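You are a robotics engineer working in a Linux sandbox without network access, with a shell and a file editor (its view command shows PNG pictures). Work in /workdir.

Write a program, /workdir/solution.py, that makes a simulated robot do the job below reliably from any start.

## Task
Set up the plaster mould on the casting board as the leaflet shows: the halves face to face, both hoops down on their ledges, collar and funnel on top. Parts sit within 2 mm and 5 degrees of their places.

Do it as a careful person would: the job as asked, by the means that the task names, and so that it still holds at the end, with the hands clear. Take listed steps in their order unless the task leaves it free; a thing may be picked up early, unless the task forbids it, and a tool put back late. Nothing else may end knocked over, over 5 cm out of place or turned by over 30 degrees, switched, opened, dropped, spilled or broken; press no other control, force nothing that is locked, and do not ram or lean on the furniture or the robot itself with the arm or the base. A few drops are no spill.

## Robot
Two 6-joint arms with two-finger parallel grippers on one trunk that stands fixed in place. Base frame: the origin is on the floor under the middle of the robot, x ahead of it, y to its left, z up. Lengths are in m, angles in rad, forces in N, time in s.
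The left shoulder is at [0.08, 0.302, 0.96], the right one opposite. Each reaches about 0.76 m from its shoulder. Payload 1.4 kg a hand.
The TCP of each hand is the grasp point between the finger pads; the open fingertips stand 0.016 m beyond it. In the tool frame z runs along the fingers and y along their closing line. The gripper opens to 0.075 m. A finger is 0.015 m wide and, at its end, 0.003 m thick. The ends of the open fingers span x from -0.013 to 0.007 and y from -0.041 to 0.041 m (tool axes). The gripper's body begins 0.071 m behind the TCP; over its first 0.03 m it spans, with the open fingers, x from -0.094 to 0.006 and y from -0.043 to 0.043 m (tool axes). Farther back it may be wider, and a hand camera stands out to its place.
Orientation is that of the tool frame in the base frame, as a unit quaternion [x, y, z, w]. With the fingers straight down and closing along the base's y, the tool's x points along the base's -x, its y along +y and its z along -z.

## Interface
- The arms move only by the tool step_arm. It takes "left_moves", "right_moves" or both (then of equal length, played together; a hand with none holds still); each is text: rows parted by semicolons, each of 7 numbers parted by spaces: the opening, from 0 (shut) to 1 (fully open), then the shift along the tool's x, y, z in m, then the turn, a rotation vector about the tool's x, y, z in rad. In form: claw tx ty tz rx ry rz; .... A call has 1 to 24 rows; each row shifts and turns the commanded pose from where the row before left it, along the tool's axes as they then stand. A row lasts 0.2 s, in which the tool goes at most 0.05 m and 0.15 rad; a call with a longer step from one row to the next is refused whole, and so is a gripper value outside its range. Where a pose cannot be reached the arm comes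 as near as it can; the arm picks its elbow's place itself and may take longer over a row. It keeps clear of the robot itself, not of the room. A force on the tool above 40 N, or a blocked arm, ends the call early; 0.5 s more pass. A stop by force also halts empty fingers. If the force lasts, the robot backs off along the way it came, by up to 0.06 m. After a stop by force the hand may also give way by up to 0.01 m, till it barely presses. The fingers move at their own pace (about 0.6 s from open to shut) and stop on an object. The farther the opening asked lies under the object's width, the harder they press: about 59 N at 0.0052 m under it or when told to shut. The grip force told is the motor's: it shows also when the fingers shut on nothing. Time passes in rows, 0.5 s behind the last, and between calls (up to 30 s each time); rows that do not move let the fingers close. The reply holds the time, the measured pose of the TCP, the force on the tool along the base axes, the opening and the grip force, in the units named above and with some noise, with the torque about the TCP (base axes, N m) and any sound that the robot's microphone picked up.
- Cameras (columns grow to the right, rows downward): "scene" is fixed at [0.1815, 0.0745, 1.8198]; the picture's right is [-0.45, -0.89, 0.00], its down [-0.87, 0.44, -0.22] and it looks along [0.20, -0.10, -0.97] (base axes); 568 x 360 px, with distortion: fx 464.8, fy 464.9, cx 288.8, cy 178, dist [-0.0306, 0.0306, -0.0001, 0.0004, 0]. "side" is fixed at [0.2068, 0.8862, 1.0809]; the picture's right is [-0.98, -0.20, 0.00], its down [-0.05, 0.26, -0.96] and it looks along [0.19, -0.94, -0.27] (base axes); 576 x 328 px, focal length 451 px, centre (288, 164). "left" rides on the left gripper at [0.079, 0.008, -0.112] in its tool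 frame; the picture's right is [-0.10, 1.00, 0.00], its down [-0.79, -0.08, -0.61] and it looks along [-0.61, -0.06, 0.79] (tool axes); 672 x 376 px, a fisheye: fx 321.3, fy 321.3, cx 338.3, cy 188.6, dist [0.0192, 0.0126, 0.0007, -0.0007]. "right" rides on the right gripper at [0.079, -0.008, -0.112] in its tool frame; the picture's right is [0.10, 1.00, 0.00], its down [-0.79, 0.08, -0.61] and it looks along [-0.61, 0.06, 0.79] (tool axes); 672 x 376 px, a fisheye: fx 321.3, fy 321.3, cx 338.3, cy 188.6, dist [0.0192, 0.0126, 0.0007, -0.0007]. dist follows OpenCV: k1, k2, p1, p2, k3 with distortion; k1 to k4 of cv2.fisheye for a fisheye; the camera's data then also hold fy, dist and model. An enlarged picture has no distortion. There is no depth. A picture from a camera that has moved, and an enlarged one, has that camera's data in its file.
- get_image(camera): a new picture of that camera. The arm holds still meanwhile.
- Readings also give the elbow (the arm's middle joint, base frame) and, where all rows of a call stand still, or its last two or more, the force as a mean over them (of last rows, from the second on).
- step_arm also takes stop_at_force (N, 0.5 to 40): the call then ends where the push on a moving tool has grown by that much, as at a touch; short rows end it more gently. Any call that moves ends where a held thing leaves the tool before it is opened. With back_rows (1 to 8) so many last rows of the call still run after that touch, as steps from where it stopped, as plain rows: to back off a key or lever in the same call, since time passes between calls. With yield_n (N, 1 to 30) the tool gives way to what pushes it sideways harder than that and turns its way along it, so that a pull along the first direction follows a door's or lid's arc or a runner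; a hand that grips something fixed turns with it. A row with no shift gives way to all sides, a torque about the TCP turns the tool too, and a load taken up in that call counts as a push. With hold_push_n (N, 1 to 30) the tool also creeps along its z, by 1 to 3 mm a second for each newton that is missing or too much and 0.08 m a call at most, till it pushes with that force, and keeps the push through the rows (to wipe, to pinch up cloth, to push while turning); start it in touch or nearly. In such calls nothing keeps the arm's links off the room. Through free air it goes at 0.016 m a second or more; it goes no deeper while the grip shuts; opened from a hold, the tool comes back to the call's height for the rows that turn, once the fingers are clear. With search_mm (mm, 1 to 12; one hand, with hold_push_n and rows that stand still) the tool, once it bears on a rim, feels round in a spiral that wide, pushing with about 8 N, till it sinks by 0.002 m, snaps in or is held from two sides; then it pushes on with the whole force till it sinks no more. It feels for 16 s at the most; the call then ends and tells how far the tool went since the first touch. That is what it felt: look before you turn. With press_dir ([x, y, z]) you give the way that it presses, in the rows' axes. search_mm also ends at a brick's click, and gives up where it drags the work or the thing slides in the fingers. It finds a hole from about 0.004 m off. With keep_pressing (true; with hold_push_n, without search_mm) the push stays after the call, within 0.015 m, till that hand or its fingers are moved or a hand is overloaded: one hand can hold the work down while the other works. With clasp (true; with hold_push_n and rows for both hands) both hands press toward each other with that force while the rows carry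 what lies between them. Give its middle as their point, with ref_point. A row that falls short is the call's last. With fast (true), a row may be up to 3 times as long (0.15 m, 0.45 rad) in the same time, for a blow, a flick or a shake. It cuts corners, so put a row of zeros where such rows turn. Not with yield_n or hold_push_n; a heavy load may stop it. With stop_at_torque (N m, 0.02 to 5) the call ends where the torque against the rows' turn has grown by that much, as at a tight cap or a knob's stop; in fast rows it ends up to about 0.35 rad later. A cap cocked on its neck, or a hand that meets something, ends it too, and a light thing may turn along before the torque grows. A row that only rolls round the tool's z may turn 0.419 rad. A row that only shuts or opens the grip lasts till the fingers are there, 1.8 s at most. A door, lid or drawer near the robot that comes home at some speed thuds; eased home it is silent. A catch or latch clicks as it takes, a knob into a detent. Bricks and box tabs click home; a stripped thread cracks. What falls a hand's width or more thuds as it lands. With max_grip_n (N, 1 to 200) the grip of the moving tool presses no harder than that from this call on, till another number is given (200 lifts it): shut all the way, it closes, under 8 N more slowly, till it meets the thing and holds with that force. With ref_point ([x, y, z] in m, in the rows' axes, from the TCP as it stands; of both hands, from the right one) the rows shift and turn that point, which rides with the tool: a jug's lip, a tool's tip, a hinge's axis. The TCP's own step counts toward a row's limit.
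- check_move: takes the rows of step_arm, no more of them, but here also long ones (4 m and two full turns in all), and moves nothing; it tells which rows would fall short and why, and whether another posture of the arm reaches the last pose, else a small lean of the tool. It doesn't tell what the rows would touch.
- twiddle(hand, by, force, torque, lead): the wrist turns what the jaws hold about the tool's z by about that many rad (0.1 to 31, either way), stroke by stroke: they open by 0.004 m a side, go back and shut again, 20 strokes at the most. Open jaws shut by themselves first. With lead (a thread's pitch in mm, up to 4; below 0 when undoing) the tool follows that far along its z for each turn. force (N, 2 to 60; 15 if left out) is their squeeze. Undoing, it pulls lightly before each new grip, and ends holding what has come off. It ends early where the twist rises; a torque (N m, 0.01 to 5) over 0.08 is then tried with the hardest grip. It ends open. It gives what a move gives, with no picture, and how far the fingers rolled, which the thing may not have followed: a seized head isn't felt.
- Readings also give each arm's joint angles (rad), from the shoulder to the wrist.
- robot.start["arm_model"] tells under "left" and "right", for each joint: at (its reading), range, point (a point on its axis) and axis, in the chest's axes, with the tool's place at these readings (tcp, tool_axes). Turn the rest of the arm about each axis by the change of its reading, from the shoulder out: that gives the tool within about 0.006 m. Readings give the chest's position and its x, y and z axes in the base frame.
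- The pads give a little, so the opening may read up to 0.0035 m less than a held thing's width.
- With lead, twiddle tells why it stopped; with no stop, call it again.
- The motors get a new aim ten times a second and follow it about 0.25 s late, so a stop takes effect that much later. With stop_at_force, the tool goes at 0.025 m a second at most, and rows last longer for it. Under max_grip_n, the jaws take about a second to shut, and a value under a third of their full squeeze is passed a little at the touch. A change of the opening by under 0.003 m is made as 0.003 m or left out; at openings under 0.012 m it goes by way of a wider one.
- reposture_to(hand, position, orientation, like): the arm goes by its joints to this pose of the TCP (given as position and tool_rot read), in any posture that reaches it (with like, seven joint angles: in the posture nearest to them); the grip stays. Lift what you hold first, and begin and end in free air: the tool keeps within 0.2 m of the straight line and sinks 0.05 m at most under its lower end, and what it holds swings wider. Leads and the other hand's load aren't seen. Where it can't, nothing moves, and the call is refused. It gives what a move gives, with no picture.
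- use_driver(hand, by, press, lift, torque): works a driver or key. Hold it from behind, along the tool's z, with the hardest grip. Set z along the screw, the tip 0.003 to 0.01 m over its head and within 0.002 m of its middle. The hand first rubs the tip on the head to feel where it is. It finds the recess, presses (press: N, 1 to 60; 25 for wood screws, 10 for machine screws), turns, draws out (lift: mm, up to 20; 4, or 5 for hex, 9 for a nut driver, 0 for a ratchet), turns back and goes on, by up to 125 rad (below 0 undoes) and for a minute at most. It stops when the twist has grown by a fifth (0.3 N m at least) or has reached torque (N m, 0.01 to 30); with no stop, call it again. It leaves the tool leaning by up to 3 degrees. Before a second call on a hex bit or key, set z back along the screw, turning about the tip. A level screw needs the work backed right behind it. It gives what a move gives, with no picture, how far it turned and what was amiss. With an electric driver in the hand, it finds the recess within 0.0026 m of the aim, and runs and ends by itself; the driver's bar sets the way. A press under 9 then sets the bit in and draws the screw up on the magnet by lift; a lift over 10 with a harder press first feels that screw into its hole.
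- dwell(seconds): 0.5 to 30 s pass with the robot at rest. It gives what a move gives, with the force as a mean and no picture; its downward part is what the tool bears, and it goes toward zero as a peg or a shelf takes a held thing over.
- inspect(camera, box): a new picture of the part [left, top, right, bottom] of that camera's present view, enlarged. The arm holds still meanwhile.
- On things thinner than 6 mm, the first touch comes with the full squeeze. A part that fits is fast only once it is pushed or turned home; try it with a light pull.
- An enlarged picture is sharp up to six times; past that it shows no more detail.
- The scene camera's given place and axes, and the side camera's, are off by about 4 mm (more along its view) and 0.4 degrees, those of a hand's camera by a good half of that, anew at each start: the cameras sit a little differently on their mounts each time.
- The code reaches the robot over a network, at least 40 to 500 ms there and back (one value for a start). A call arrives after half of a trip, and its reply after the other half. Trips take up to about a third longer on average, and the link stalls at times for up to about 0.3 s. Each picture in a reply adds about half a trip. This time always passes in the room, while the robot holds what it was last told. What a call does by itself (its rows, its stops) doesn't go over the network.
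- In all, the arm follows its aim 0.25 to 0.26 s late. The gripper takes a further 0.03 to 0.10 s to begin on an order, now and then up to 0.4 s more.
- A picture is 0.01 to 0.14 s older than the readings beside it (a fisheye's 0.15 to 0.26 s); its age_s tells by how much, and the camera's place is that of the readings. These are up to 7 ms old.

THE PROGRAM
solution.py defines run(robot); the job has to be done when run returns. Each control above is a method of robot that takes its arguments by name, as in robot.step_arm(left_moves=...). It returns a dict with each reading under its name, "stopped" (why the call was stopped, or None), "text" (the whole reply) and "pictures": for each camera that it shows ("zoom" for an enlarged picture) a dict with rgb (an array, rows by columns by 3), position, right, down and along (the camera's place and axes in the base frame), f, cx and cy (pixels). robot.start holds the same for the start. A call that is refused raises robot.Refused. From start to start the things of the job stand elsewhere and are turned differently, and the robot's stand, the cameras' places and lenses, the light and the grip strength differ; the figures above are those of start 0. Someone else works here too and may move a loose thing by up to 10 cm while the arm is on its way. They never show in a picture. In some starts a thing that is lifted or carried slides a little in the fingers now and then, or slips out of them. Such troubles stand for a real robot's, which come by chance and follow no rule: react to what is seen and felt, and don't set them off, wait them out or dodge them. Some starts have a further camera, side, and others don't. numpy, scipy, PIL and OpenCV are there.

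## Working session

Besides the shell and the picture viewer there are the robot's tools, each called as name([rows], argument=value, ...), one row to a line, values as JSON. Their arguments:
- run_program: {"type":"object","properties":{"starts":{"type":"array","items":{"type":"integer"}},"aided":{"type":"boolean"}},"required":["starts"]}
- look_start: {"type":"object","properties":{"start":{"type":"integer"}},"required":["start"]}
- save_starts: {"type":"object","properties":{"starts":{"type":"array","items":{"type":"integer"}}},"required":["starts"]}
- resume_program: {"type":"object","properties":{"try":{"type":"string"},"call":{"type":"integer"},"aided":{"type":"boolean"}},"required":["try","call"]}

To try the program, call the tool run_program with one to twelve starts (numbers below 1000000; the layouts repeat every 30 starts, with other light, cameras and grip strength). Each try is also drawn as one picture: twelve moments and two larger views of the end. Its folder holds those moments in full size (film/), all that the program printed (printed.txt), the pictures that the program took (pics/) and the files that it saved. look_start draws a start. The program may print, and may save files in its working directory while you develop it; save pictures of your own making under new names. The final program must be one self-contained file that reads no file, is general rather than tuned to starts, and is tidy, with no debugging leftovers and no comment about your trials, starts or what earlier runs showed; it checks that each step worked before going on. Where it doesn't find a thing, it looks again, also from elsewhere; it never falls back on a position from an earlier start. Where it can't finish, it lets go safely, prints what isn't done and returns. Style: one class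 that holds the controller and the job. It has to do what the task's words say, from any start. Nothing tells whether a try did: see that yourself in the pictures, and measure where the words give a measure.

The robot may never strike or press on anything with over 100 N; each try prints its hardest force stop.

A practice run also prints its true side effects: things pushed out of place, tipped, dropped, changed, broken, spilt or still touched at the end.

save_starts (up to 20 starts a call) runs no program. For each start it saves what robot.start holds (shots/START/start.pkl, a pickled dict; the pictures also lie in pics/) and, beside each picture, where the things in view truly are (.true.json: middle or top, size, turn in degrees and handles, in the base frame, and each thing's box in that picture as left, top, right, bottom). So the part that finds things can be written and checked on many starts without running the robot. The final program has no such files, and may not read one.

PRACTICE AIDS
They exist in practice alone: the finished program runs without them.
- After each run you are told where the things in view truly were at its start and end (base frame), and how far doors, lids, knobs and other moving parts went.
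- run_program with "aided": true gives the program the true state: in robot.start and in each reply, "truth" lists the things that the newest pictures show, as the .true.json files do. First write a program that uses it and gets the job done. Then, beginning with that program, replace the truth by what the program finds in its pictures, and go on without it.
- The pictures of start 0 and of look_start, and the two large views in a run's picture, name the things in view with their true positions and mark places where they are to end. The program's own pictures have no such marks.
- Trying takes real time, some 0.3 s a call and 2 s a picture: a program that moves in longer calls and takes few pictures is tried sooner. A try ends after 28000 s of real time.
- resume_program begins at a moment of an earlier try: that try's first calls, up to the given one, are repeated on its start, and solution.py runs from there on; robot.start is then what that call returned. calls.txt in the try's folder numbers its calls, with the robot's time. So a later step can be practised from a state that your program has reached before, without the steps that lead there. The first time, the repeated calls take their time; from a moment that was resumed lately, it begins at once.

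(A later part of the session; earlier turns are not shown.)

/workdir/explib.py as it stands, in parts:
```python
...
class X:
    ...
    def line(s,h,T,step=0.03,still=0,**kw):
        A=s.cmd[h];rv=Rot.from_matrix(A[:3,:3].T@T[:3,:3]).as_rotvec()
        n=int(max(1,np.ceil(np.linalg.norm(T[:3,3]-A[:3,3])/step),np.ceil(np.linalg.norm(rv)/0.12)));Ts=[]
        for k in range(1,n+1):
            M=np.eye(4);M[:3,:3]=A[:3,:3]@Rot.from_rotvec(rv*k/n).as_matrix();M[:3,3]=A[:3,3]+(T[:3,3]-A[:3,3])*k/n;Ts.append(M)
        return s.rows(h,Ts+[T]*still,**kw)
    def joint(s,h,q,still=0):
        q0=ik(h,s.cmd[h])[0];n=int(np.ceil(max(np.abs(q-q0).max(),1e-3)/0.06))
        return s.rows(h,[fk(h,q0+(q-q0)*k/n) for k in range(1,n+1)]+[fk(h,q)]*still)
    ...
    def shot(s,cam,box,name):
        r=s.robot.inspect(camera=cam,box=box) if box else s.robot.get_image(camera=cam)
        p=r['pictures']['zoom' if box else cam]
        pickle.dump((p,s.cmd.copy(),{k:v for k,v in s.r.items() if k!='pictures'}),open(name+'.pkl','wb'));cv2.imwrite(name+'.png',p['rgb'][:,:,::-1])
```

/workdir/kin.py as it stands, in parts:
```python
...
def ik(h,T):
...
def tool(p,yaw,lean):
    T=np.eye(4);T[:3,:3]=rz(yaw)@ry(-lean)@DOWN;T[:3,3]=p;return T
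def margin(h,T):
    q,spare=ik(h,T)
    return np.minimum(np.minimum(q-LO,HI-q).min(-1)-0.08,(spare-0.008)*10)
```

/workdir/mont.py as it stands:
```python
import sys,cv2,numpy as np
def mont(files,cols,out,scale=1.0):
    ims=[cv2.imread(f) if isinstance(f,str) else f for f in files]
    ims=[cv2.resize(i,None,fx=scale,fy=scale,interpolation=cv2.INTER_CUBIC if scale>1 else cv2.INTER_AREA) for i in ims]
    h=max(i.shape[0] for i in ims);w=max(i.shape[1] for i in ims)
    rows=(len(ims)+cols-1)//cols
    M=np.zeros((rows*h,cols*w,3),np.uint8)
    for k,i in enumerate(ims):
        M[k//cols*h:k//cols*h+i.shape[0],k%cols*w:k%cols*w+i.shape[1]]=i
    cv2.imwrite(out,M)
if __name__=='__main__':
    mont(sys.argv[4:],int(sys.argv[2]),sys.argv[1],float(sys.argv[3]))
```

View /tmp/a.png

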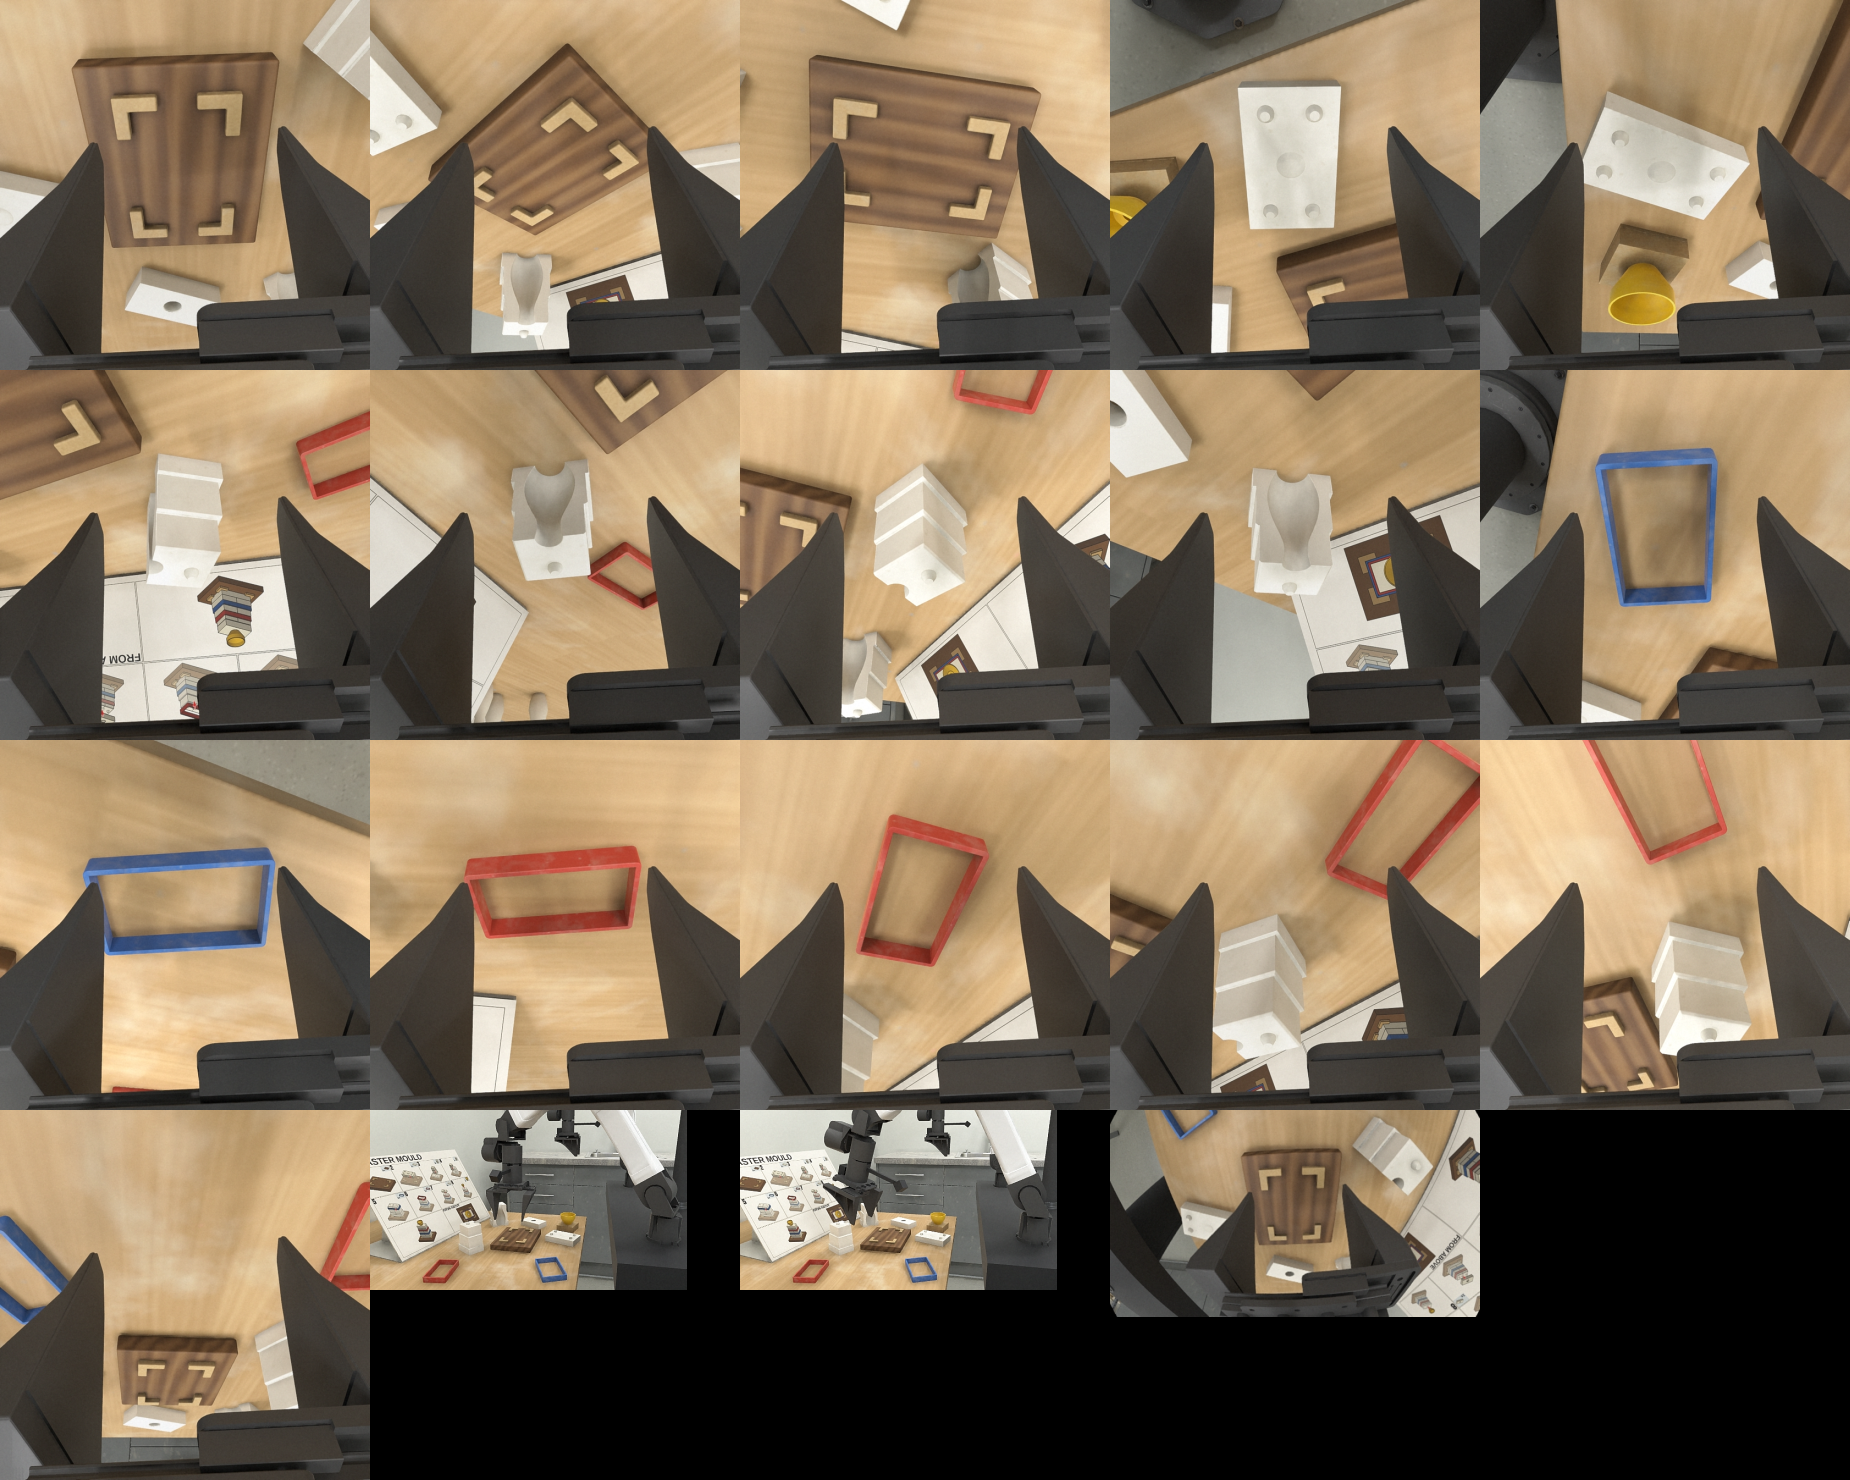

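```bash
cd /workdir; cat >> explib.py <<'E'
def pix(p,P):
    v=(np.array(P)-p['position'])@np.array([p['right'],p['down'],p['along']]).T
    return np.array([p['cx'],p['cy']])+p['f']*v[:2]/v[2]
E
cat kin.py explib.py > solution.py; cat >> solution.py <<'E'
def run(robot):
    np.set_printoptions(suppress=True,linewidth=200)
    x=X(robot);h='left'
    side=robot.start['pictures']['side']
    def zs(P,w,name):
        u=pix(side,P);x.shot('side',[int(u[0]-w),int(u[1]-w*.57),int(u[0]+w),int(u[1]+w*.57)],name)
    zs([.555,.213,.815],48,'s_half_top');zs([.555,.213,.775],48,'s_half_bot');zs([.556,-.019,.793],48,'s_halfb');zs([.44,.17,.77],48,'s_cleat');zs([.299,-.016,.78],48,'s_funnel');zs([.302,.095,.77],48,'s_foot')
    for k,(P,y,l) in enumerate([([.33,.33,.87],0,0),([.33,.33,.87],-1.4,0)]):
        x.line(h,tool(P,y,l),still=2);zs(np.array(P)+[0,0,.09],190,'g_%d'%k)
    x.line(h,tool([.42,.33,.9],0,0.1))
    k=0
    for name,P,y,l,d,boxes in [('half',[.555,.213,.80],-0.58,0.7,.06,[[268,118,408,258]]),('half',[.555,.213,.81],-0.58,0.2,.07,[[268,118,408,258]]),
         ('board',[.44,.13,.77],-1.57,0.5,.07,[[268,118,408,258]]),('collar',[.427,-.03,.76],-1.0,0.1,.08,[[268,118,408,258]]),('funnel',[.299,-.016,.785],-1.0,0.3,.09,[[268,118,408,258]]),('funnel',[.299,-.016,.785],-1.0,-0.3,.07,[[268,118,408,258]])]:
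        T=tool([0,0,0],y,l);v=T[:3,:3]@np.array([-.61,-.06,.79]);T[:3,3]=np.array(P)-d*v
        U=T.copy();U[2,3]=max(U[2,3],0.87)
        if margin(h,U)<-0.05: print('skip',name,margin(h,U));continue
        V=x.cmd[h].copy();V[2,3]=max(V[2,3],0.87);x.line(h,V)
        x.joint(h,ik(h,U)[0]);x.line(h,T,still=2)
        for b in boxes: x.shot(h,b,'d%02d_%s'%(k,name));k+=1
        x.shot(h,[188,38,488,338],'c%02d_%s'%(k,name));k+=1
E
```

```text
(no output)
```

run_program(starts=[0])

```text
start 0: the program ran to its end; ended at 50 s after 36 calls; force stops 0; side effects: none; picture: runs/008_start0/film.png
truly, at the start (base frame, m): casting board middle [0.44, 0.13, 0.763], turned -90.0 degrees; plaster mould foot middle [0.302, 0.095, 0.763], turned -19.0 degrees; plaster mould half middle [0.555, 0.213, 0.793], turned 57.0 degrees; plaster mould half middle [0.556, -0.019, 0.793], turned -53.0 degrees; blue mould hoop middle [0.308, 0.292, 0.757], turned -67.0 degrees; red mould hoop middle [0.565, 0.352, 0.757], turned -82.0 degrees; plaster mould collar middle [0.427, -0.03, 0.76], turned 154.0 degrees; yellow funnel middle [0.299, -0.016, 0.781], turned -105.0 degrees; funnel holder middle [0.299, -0.016, 0.76], turned -105.0 degrees
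truly, at the end (base frame, m): casting board middle [0.435, 0.194, 0.763], turned -90.0 degrees; plaster mould foot middle [0.302, 0.095, 0.763], turned -19.0 degrees; plaster mould half middle [0.555, 0.213, 0.793], turned 57.0 degrees; plaster mould half middle [0.556, -0.019, 0.793], turned -53.0 degrees; blue mould hoop middle [0.308, 0.292, 0.757], turned -67.0 degrees; red mould hoop middle [0.565, 0.352, 0.757], turned -82.0 degrees; plaster mould collar middle [0.427, -0.03, 0.76], turned 154.0 degrees; yellow funnel middle [0.299, -0.016, 0.781], turned -105.0 degrees; funnel holder middle [0.299, -0.016, 0.76], turned -105.0 degrees
skip funnel -0.06346519668061294
```

```bash
cd /workdir; d=$(ls -d runs/* | tail -1); python3 mont.py /tmp/a.png 3 1 $d/s_*.png $d/g_*.png; python3 mont.py /tmp/b.png 3 0.85 $d/d*.png
```

```text
(no output)
```

View /tmp/a.png

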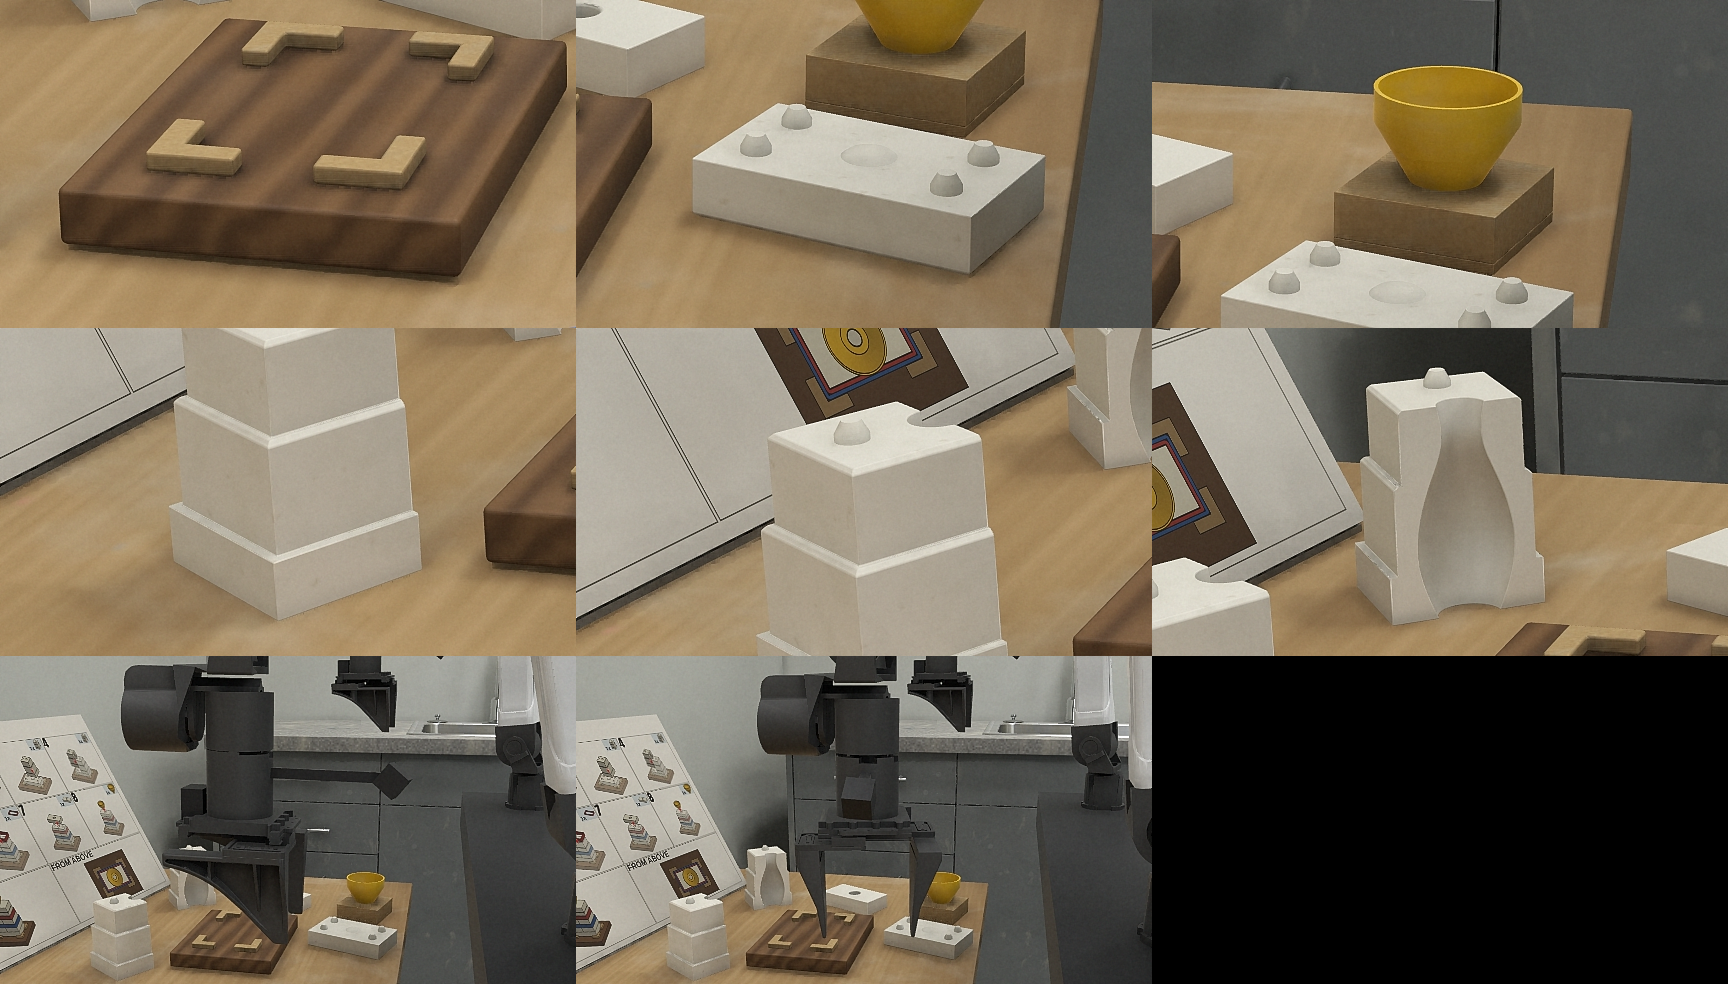

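View /tmp/b.png

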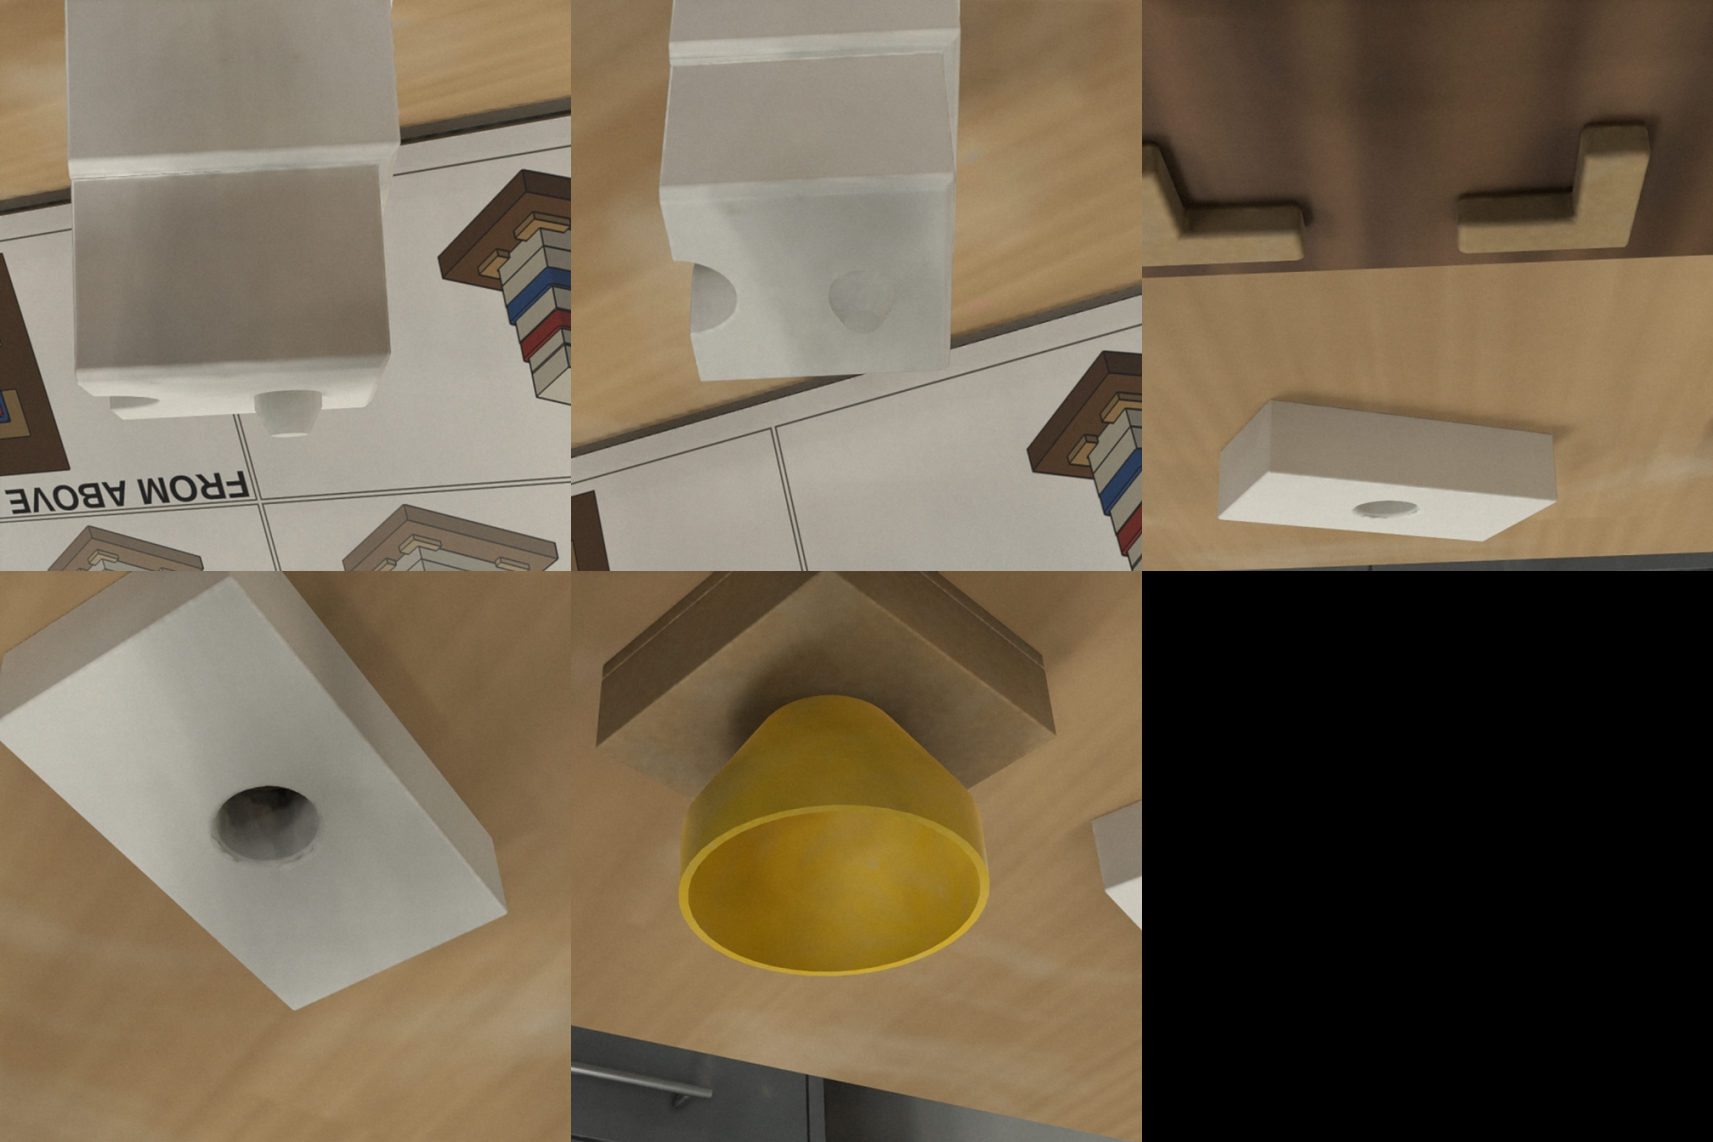

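```bash
mkdir -p /workdir/src; cd /workdir
cat > src/a_base.py <<'E'
"""Sets up the plaster mould on its casting board: foot, both halves, blue hoop, red hoop, collar, funnel."""
from types import SimpleNamespace as Record

import cv2
import numpy as np
from scipy.spatial.transform import Rotation

MM = 0.001
DEG = np.pi / 180
TABLE = 0.75
UP = np.array([0.0, 0.0, 1.0])


# ---------------------------------------------------------------- poses

def turn(axis, angle):
    """Rotation matrices about a coordinate axis (0, 1 or 2), for one angle or an array of them."""
    angle = np.asarray(angle, float)
    i, j = (axis + 1) % 3, (axis + 2) % 3
    out = np.zeros(angle.shape + (3, 3))
    out[..., axis, axis] = 1
    out[..., i, i] = out[..., j, j] = np.cos(angle)
    out[..., j, i] = np.sin(angle)
    out[..., i, j] = -np.sin(angle)
    return out


def pose(place=(0, 0, 0), axes=np.eye(3)):
    place, axes = np.asarray(place, float), np.asarray(axes, float)
    out = np.zeros(np.broadcast_shapes(place.shape[:-1], axes.shape[:-2]) + (4, 4))
    out[..., :3, :3], out[..., :3, 3], out[..., 3, 3] = axes, place, 1
    return out


def inverse(frame):
    return np.linalg.inv(frame)


def carry(frame, points):
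    """Points given in a frame, expressed in that frame's parent."""
    return points @ np.swapaxes(frame[..., :3, :3], -1, -2) + frame[..., None, :3, 3]


def shifted(frame, by):
    out = frame.copy()
    out[..., :3, 3] += by
    return out


def nudged(frame, step):
    """A frame shifted by step[:3] and turned about its own origin by step[3:], both along the parent's axes."""
    return pose(frame[:3, 3] + step[:3], Rotation.from_rotvec(step[3:]).as_matrix() @ frame[:3, :3])


def gap(start, end):
    """The step that nudges one frame onto another."""
    return np.r_[end[:3, 3] - start[:3, 3], Rotation.from_matrix(end[:3, :3] @ start[:3, :3].T).as_rotvec()]


def size(vector):
    return float(np.linalg.norm(vector))


def heading(frame):
    return float(np.arctan2(frame[1, 0], frame[0, 0]))


def tilt(frame):
    return float(np.arccos(np.clip(frame[2, 2], -1, 1)))

E
cat > src/c_vision.py <<'E'

# ---------------------------------------------------------------- solids and rays

def ring(x0, x1, y0, y1, z, corner=0.0):
    """A level rectangle in mm, counter-clockwise, with its corners cut off if asked."""
    if corner:
        c = corner
        points = [(x0 + c, y0), (x1 - c, y0), (x1, y0 + c), (x1, y1 - c),
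                  (x1 - c, y1), (x0 + c, y1), (x0, y1 - c), (x0, y0 + c)]
    else:
        points = [(x0, y0), (x1, y0), (x1, y1), (x0, y1)]
    return np.array([(x, y, z) for x, y in points], float)


def circle(x, y, radius, z, sides=12):
    angles = np.arange(sides) * 2 * np.pi / sides
    return np.c_[x + radius * np.cos(angles), y + radius * np.sin(angles), np.full(sides, z)]


def solid(paint, *rings, edged=True):
    """The convex solid lofted through some rings (mm)."""
    rings = np.array(rings) * MM
    onward = np.roll(rings, -1, axis=1)
    middle = rings.mean((0, 1))
    normals = np.r_[np.cross(onward[:-1] - rings[1:], onward[1:] - rings[:-1]).reshape(-1, 3),
                    np.cross(rings[[0, -1]], onward[[0, -1]]).sum(1)]
    anchors = np.r_[rings[:-1].reshape(-1, 3), rings[[0, -1], 0]]
    normals *= np.sign(((anchors - middle) * normals).sum(1))[:, None] / np.linalg.norm(normals, axis=1)[:, None]
    corners = rings.reshape(-1, 3)
    edges = np.r_[np.stack([rings, onward], 2).reshape(-1, 2, 3), np.stack([rings[:-1], rings[1:]], 2).reshape(-1, 2, 3)]
    return Record(paint=PAINTS.index(paint), normals=normals, offsets=(corners @ normals.T).max(0), corners=corners,
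                  edges=edges if edged else edges[:0], middle=middle, radius=np.linalg.norm(corners - middle, axis=1).max())


def box(paint, x0, x1, y0, y1, z0, z1, bevel=0.0, edged=True):
    if not bevel:
        return solid(paint, ring(x0, x1, y0, y1, z0), ring(x0, x1, y0, y1, z1), edged=edged)
    b = bevel
    return solid(paint, ring(x0, x1, y0, y1, z0, b), ring(x0, x1, y0, y1, z1 - b, b),
                 ring(x0 + b, x1 - b, y0 + b, y1 - b, z1, b / 5), edged=edged)


def shape(solids, hollow=0.0, spacing=1.5 * MM):
    """Solids with points strung along their edges; no points lie within `hollow` of the z axis."""
    points, tangents = [np.zeros((0, 3))], [np.zeros((0, 3))]
    for a, b in np.concatenate([s.edges for s in solids]):
        count = int(size(b - a) / spacing + 0.3)
        points.append(a + np.outer((np.arange(count) + 0.5) / max(count, 1), b - a))
        tangents.append(np.tile((b - a) / max(size(b - a), 1e-9), (count, 1)))
    points, tangents = np.concatenate(points), np.concatenate(tangents)
    kept = np.hypot(points[:, 0], points[:, 1]) >= hollow
    corners = np.concatenate([s.corners for s in solids])
    low, high = corners.min(0), corners.max(0)
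    return Record(solids=solids, points=points[kept], tangents=tangents[kept], corners=corners,
                  low=low, high=high, middle=(low + high) / 2, radius=size(high - low) / 2)


def cast(bodies, origin, rays):
    """For each unit ray from the origin: distance, body index (-1: none), paint and upward slope of the face hit."""
    reach, owner = np.full(len(rays), np.inf), np.full(len(rays), -1)
    paint, facing = np.zeros(len(rays), int), np.tile(UP, (len(rays), 1))
    for index, body in enumerate(bodies):
        axes = body.pose[:3, :3]
        start, local = (origin - body.pose[:3, 3]) @ axes, rays @ axes
        for part in body.shape.solids:
            toward = part.middle - start
            near = np.flatnonzero(toward @ toward - np.maximum(local @ toward, 0) ** 2 < part.radius ** 2)
            if not len(near):
                continue
            rate = local[near] @ part.normals.T + 1e-12
            along = (part.offsets - part.normals @ start) / rate
            entering = np.where(rate < 0, along, -np.inf)
            face, enter = entering.argmax(1), entering.max(1)
            hit = (enter > 0) & (enter < np.where(rate > 0, along, np.inf).min(1)) & (enter < reach[near])
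            near = near[hit]
            reach[near], owner[near], paint[near] = enter[hit], index, part.paint
            facing[near] = part.normals[face[hit]] @ axes.T
    return reach, owner, paint, facing


# ---------------------------------------------------------------- pictures

def tones(rgb):
    """Brightness, red against blue and green against both, on a log scale: shading changes only the first."""
    r, g, b = np.moveaxis(np.log(np.asarray(rgb, np.float32) + 12), -1, 0)
    return np.stack([(r + g + b) / 3, r - b, g - (r + b) / 2], -1)


def make_view(picture):
    rgb = np.ascontiguousarray(picture["rgb"])
    axes = Rotation.from_matrix(np.array([picture["right"], picture["down"], picture["along"]]).T).as_matrix()
    return Record(rgb=rgb.astype(np.float32), tones=tones(cv2.GaussianBlur(rgb.astype(np.float32), (0, 0), 0.7)),
                  pose=pose(picture["position"], axes), f=float(picture["f"]),
                  centre=np.array([picture["cx"], picture["cy"]]) + PIXEL_ORIGIN, extent=np.array(rgb.shape[1::-1]))


def project(view, points):
    local = (points - view.pose[:3, 3]) @ view.pose[:3, :3]
    depth = np.maximum(local[..., 2], 1e-3)
    return view.centre + view.f * local[..., :2] / depth[..., None], depth


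def rays_through(view, pixels):
    rays = np.c_[(pixels - view.centre) / view.f, np.ones(len(pixels))] @ view.pose[:3, :3].T
    return rays / np.linalg.norm(rays, axis=1)[:, None]


def within(view, pixels, border=0):
    return ((pixels >= border) & (pixels <= view.extent - 1 - border)).all(-1)


def sample(image, pixels):
    pixels = pixels.astype(np.float32)
    return cv2.remap(image, pixels[..., 0], pixels[..., 1], cv2.INTER_LINEAR, borderMode=cv2.BORDER_REPLICATE)


def expected_edges(view, bodies, wanted, pitch=4.0):
    """The points where the wanted bodies should show an edge, and the change of tone expected across each."""
    eye = view.pose[:3, 3]
    points, tangents, owner = [], [], []
    for index in wanted:
        body = bodies[index]
        distance = size(carry(body.pose, body.shape.middle[None])[0] - eye)
        every = max(1, int(round(pitch * distance / view.f / (1.5 * MM))))
        points.append(carry(body.pose, body.shape.points[::every]))
        tangents.append(body.shape.tangents[::every] @ body.pose[:3, :3].T)
        owner.append(np.full(len(points[-1]), index))
    points, tangents, owner = np.concatenate(points), np.concatenate(tangents), np.concatenate(owner)
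    pixels, depth = project(view, points)
    along = project(view, points + tangents * 0.1 * MM)[0] - pixels
    length = np.linalg.norm(along, axis=1)
    kept = np.flatnonzero(within(view, pixels, 5) & (depth > 0.03) & (length > 0.25 * view.f * 0.1 * MM / depth))
    distance = np.linalg.norm(points[kept] - eye, axis=1)
    kept = kept[cast(bodies, eye, (points[kept] - eye) / distance[:, None])[0] > distance - 0.15 * MM]
    points, owner, pixels, depth = points[kept], owner[kept], pixels[kept], depth[kept]
    normal = np.c_[-along[kept, 1], along[kept, 0]] / length[kept, None]
    offsets = np.array([-3.5, -1.6, -0.05, 0.05, 1.6, 3.5])
    rays = rays_through(view, (pixels + offsets[:, None, None] * normal).reshape(-1, 2))
    _, hit, paint, facing = (a.reshape(6, len(points), *a.shape[1:]) for a in cast(bodies, eye, rays))
    rise = facing[4, :, 2] - facing[1, :, 2]
    outline = (paint[2] != paint[3]) & (paint[1] == paint[2]) & (paint[3] == paint[4])
    crease = ((paint[1:5] == paint[2]).all(0) & (np.abs(rise) > 0.6) & (np.abs(facing[3, :, 2] - facing[2, :, 2]) > 0.6)
              & np.isin(paint[2], CREASED))
    change = np.where(outline[:, None], PAINT_TONES[paint[4]] - PAINT_TONES[paint[1]], np.outer(np.sign(rise), [CREASE_STEP, 0, 0]))
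    probe = change / TONE_SPREAD ** 2
    probe /= np.maximum((probe * change).sum(1), 1e-9)[:, None]
    distinct = np.linalg.norm(change / TONE_SPREAD, axis=1) > 1.2
    kept = ((outline & distinct) | crease) & (paint != PAINTS.index("robot")).all(0) & (hit[2:4] == owner).any(0)
    return Record(points=points[kept], owner=owner[kept], pixels=pixels[kept], normal=normal[kept], depth=depth[kept],
                  probe=probe[kept], outline=outline[kept], paints=paint[[1, 4]].T[kept])


def find_edges(view, edges, radius):
    """Searches across each expected edge; adds the offsets and strengths of the best few matches."""
    steps = np.arange(-radius - 3, radius + 4.0)
    sideways = edges.normal[:, ::-1] * [1, -1]
    lines = edges.pixels[:, None] + steps[:, None] * edges.normal[:, None]
    strips = [lines + side * sideways[:, None] for side in (-1.3, 0, 1.3)]
    level = (sum(sample(view.tones, s) for s in strips) * edges.probe[:, None]).sum(2) / 3
    slope, jump = level[:, 4:-2] - level[:, 2:-4], level[:, 5:-1] - level[:, 1:-5]
    peak = (slope >= level[:, 3:-3] - level[:, 1:-5]) & (slope > level[:, 5:-1] - level[:, 3:-3])
    strength = np.where(peak & within(view, lines[:, 3:-3], 2), np.clip(np.minimum(jump, 2 * slope), 0, 1), 0)
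    best = np.argsort(-strength * (1 - 0.3 * np.abs(steps[3:-3]) / radius), axis=1)[:, :4]
    rows = np.arange(len(best))[:, None]
    colours = sum(sample(view.rgb, s) for s in strips)[rows[..., None], best[..., None] + np.arange(7)]
    contrast = colours[:, :, 5] - colours[:, :, 1]
    share = ((colours - colours[:, :, 1:2]) * contrast[:, :, None]).sum(3) / ((contrast ** 2).sum(2)[..., None] + 1e-6)
    edges.offsets = steps[best + 3] + np.clip(1.5 - share[..., 2:5].sum(2), -1, 1)
    edges.strengths = np.where(strength[rows, best] > 0.22, strength[rows, best], 0)


def coarse_shift(view, edges, radius, rolls=(0.0,), scales=(1.0,)):
    """The turn, scale and shift in the picture that best lay the expected edges on those seen, and its score."""
    shrink = max(2.0, radius / 14)
    small = cv2.GaussianBlur(cv2.resize(view.tones, None, fx=1 / shrink, fy=1 / shrink, interpolation=cv2.INTER_AREA), (0, 0), 0.8)
    slopes = np.concatenate([cv2.Sobel(small, cv2.CV_32F, 1, 0), cv2.Sobel(small, cv2.CV_32F, 0, 1)], 2) * 0.36
    reach = int(np.ceil(radius / shrink))
    pad = 3 * reach + 20
    slopes = np.pad(slopes, ((pad, pad), (pad, pad), (0, 0)))
    windows = np.lib.stride_tricks.sliding_window_view(slopes, (2 * reach + 1,) * 2, (0, 1))
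    chosen = np.flatnonzero(edges.outline)
    chosen = chosen[::max(1, len(chosen) // 220)]
    weights = (edges.normal[chosen, :, None] * edges.probe[chosen, None]).reshape(-1, 6).astype(np.float32)
    middle = edges.pixels[chosen].mean(0)
    best = Record(score=-1.0)
    for roll in rolls:
        for scale in scales:
            moved = middle + scale * (edges.pixels[chosen] - middle) @ turn(2, roll)[:2, :2].T
            cells = np.round((moved + 0.5) / shrink - 0.5).astype(int) + pad - reach
            cells = np.clip(cells, 0, np.array(windows.shape[1::-1]) - 1)
            scores = np.clip(np.einsum("ncij,nc->nij", windows[cells[:, 1], cells[:, 0]], weights), 0, 0.7).mean(0)
            row, column = np.unravel_index(scores.argmax(), scores.shape)
            if scores.max() > best.score:
                best = Record(score=float(scores.max()), moved=moved + (np.array([column, row]) - reach) * shrink)
    return chosen, best.moved, best.score
E
cat > /tmp/cal0.py <<'E'
import pickle,glob,numpy as np
for f in sorted(glob.glob('/workdir/runs/00[78]*/*.pkl'))[::6]:
    p=pickle.load(open(f,'rb'))[0];print(f[-22:],p['f'],p['cx'],p['cy'],p['rgb'].shape)
E
python3 /tmp/cal0.py
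```

```text
7_start0/c00_board.pkl 620.5 336.7 337.4 (672, 672, 3)
07_start0/c06_half.pkl 620.5 336.7 337.4 (672, 672, 3)
007_start0/c12_red.pkl 620.5 336.7 337.4 (672, 672, 3)
s/007_start0/side1.pkl 492.6 314.9 179.3 (328, 576, 3)
_start0/c09_funnel.pkl 620.5 336.7 337.4 (672, 672, 3)
uns/008_start0/g_0.pkl 681.1 303.1 207.1 (328, 576, 3)
_start0/s_half_top.pkl 2703.5 1026.0 -46.0 (328, 576, 3)
```

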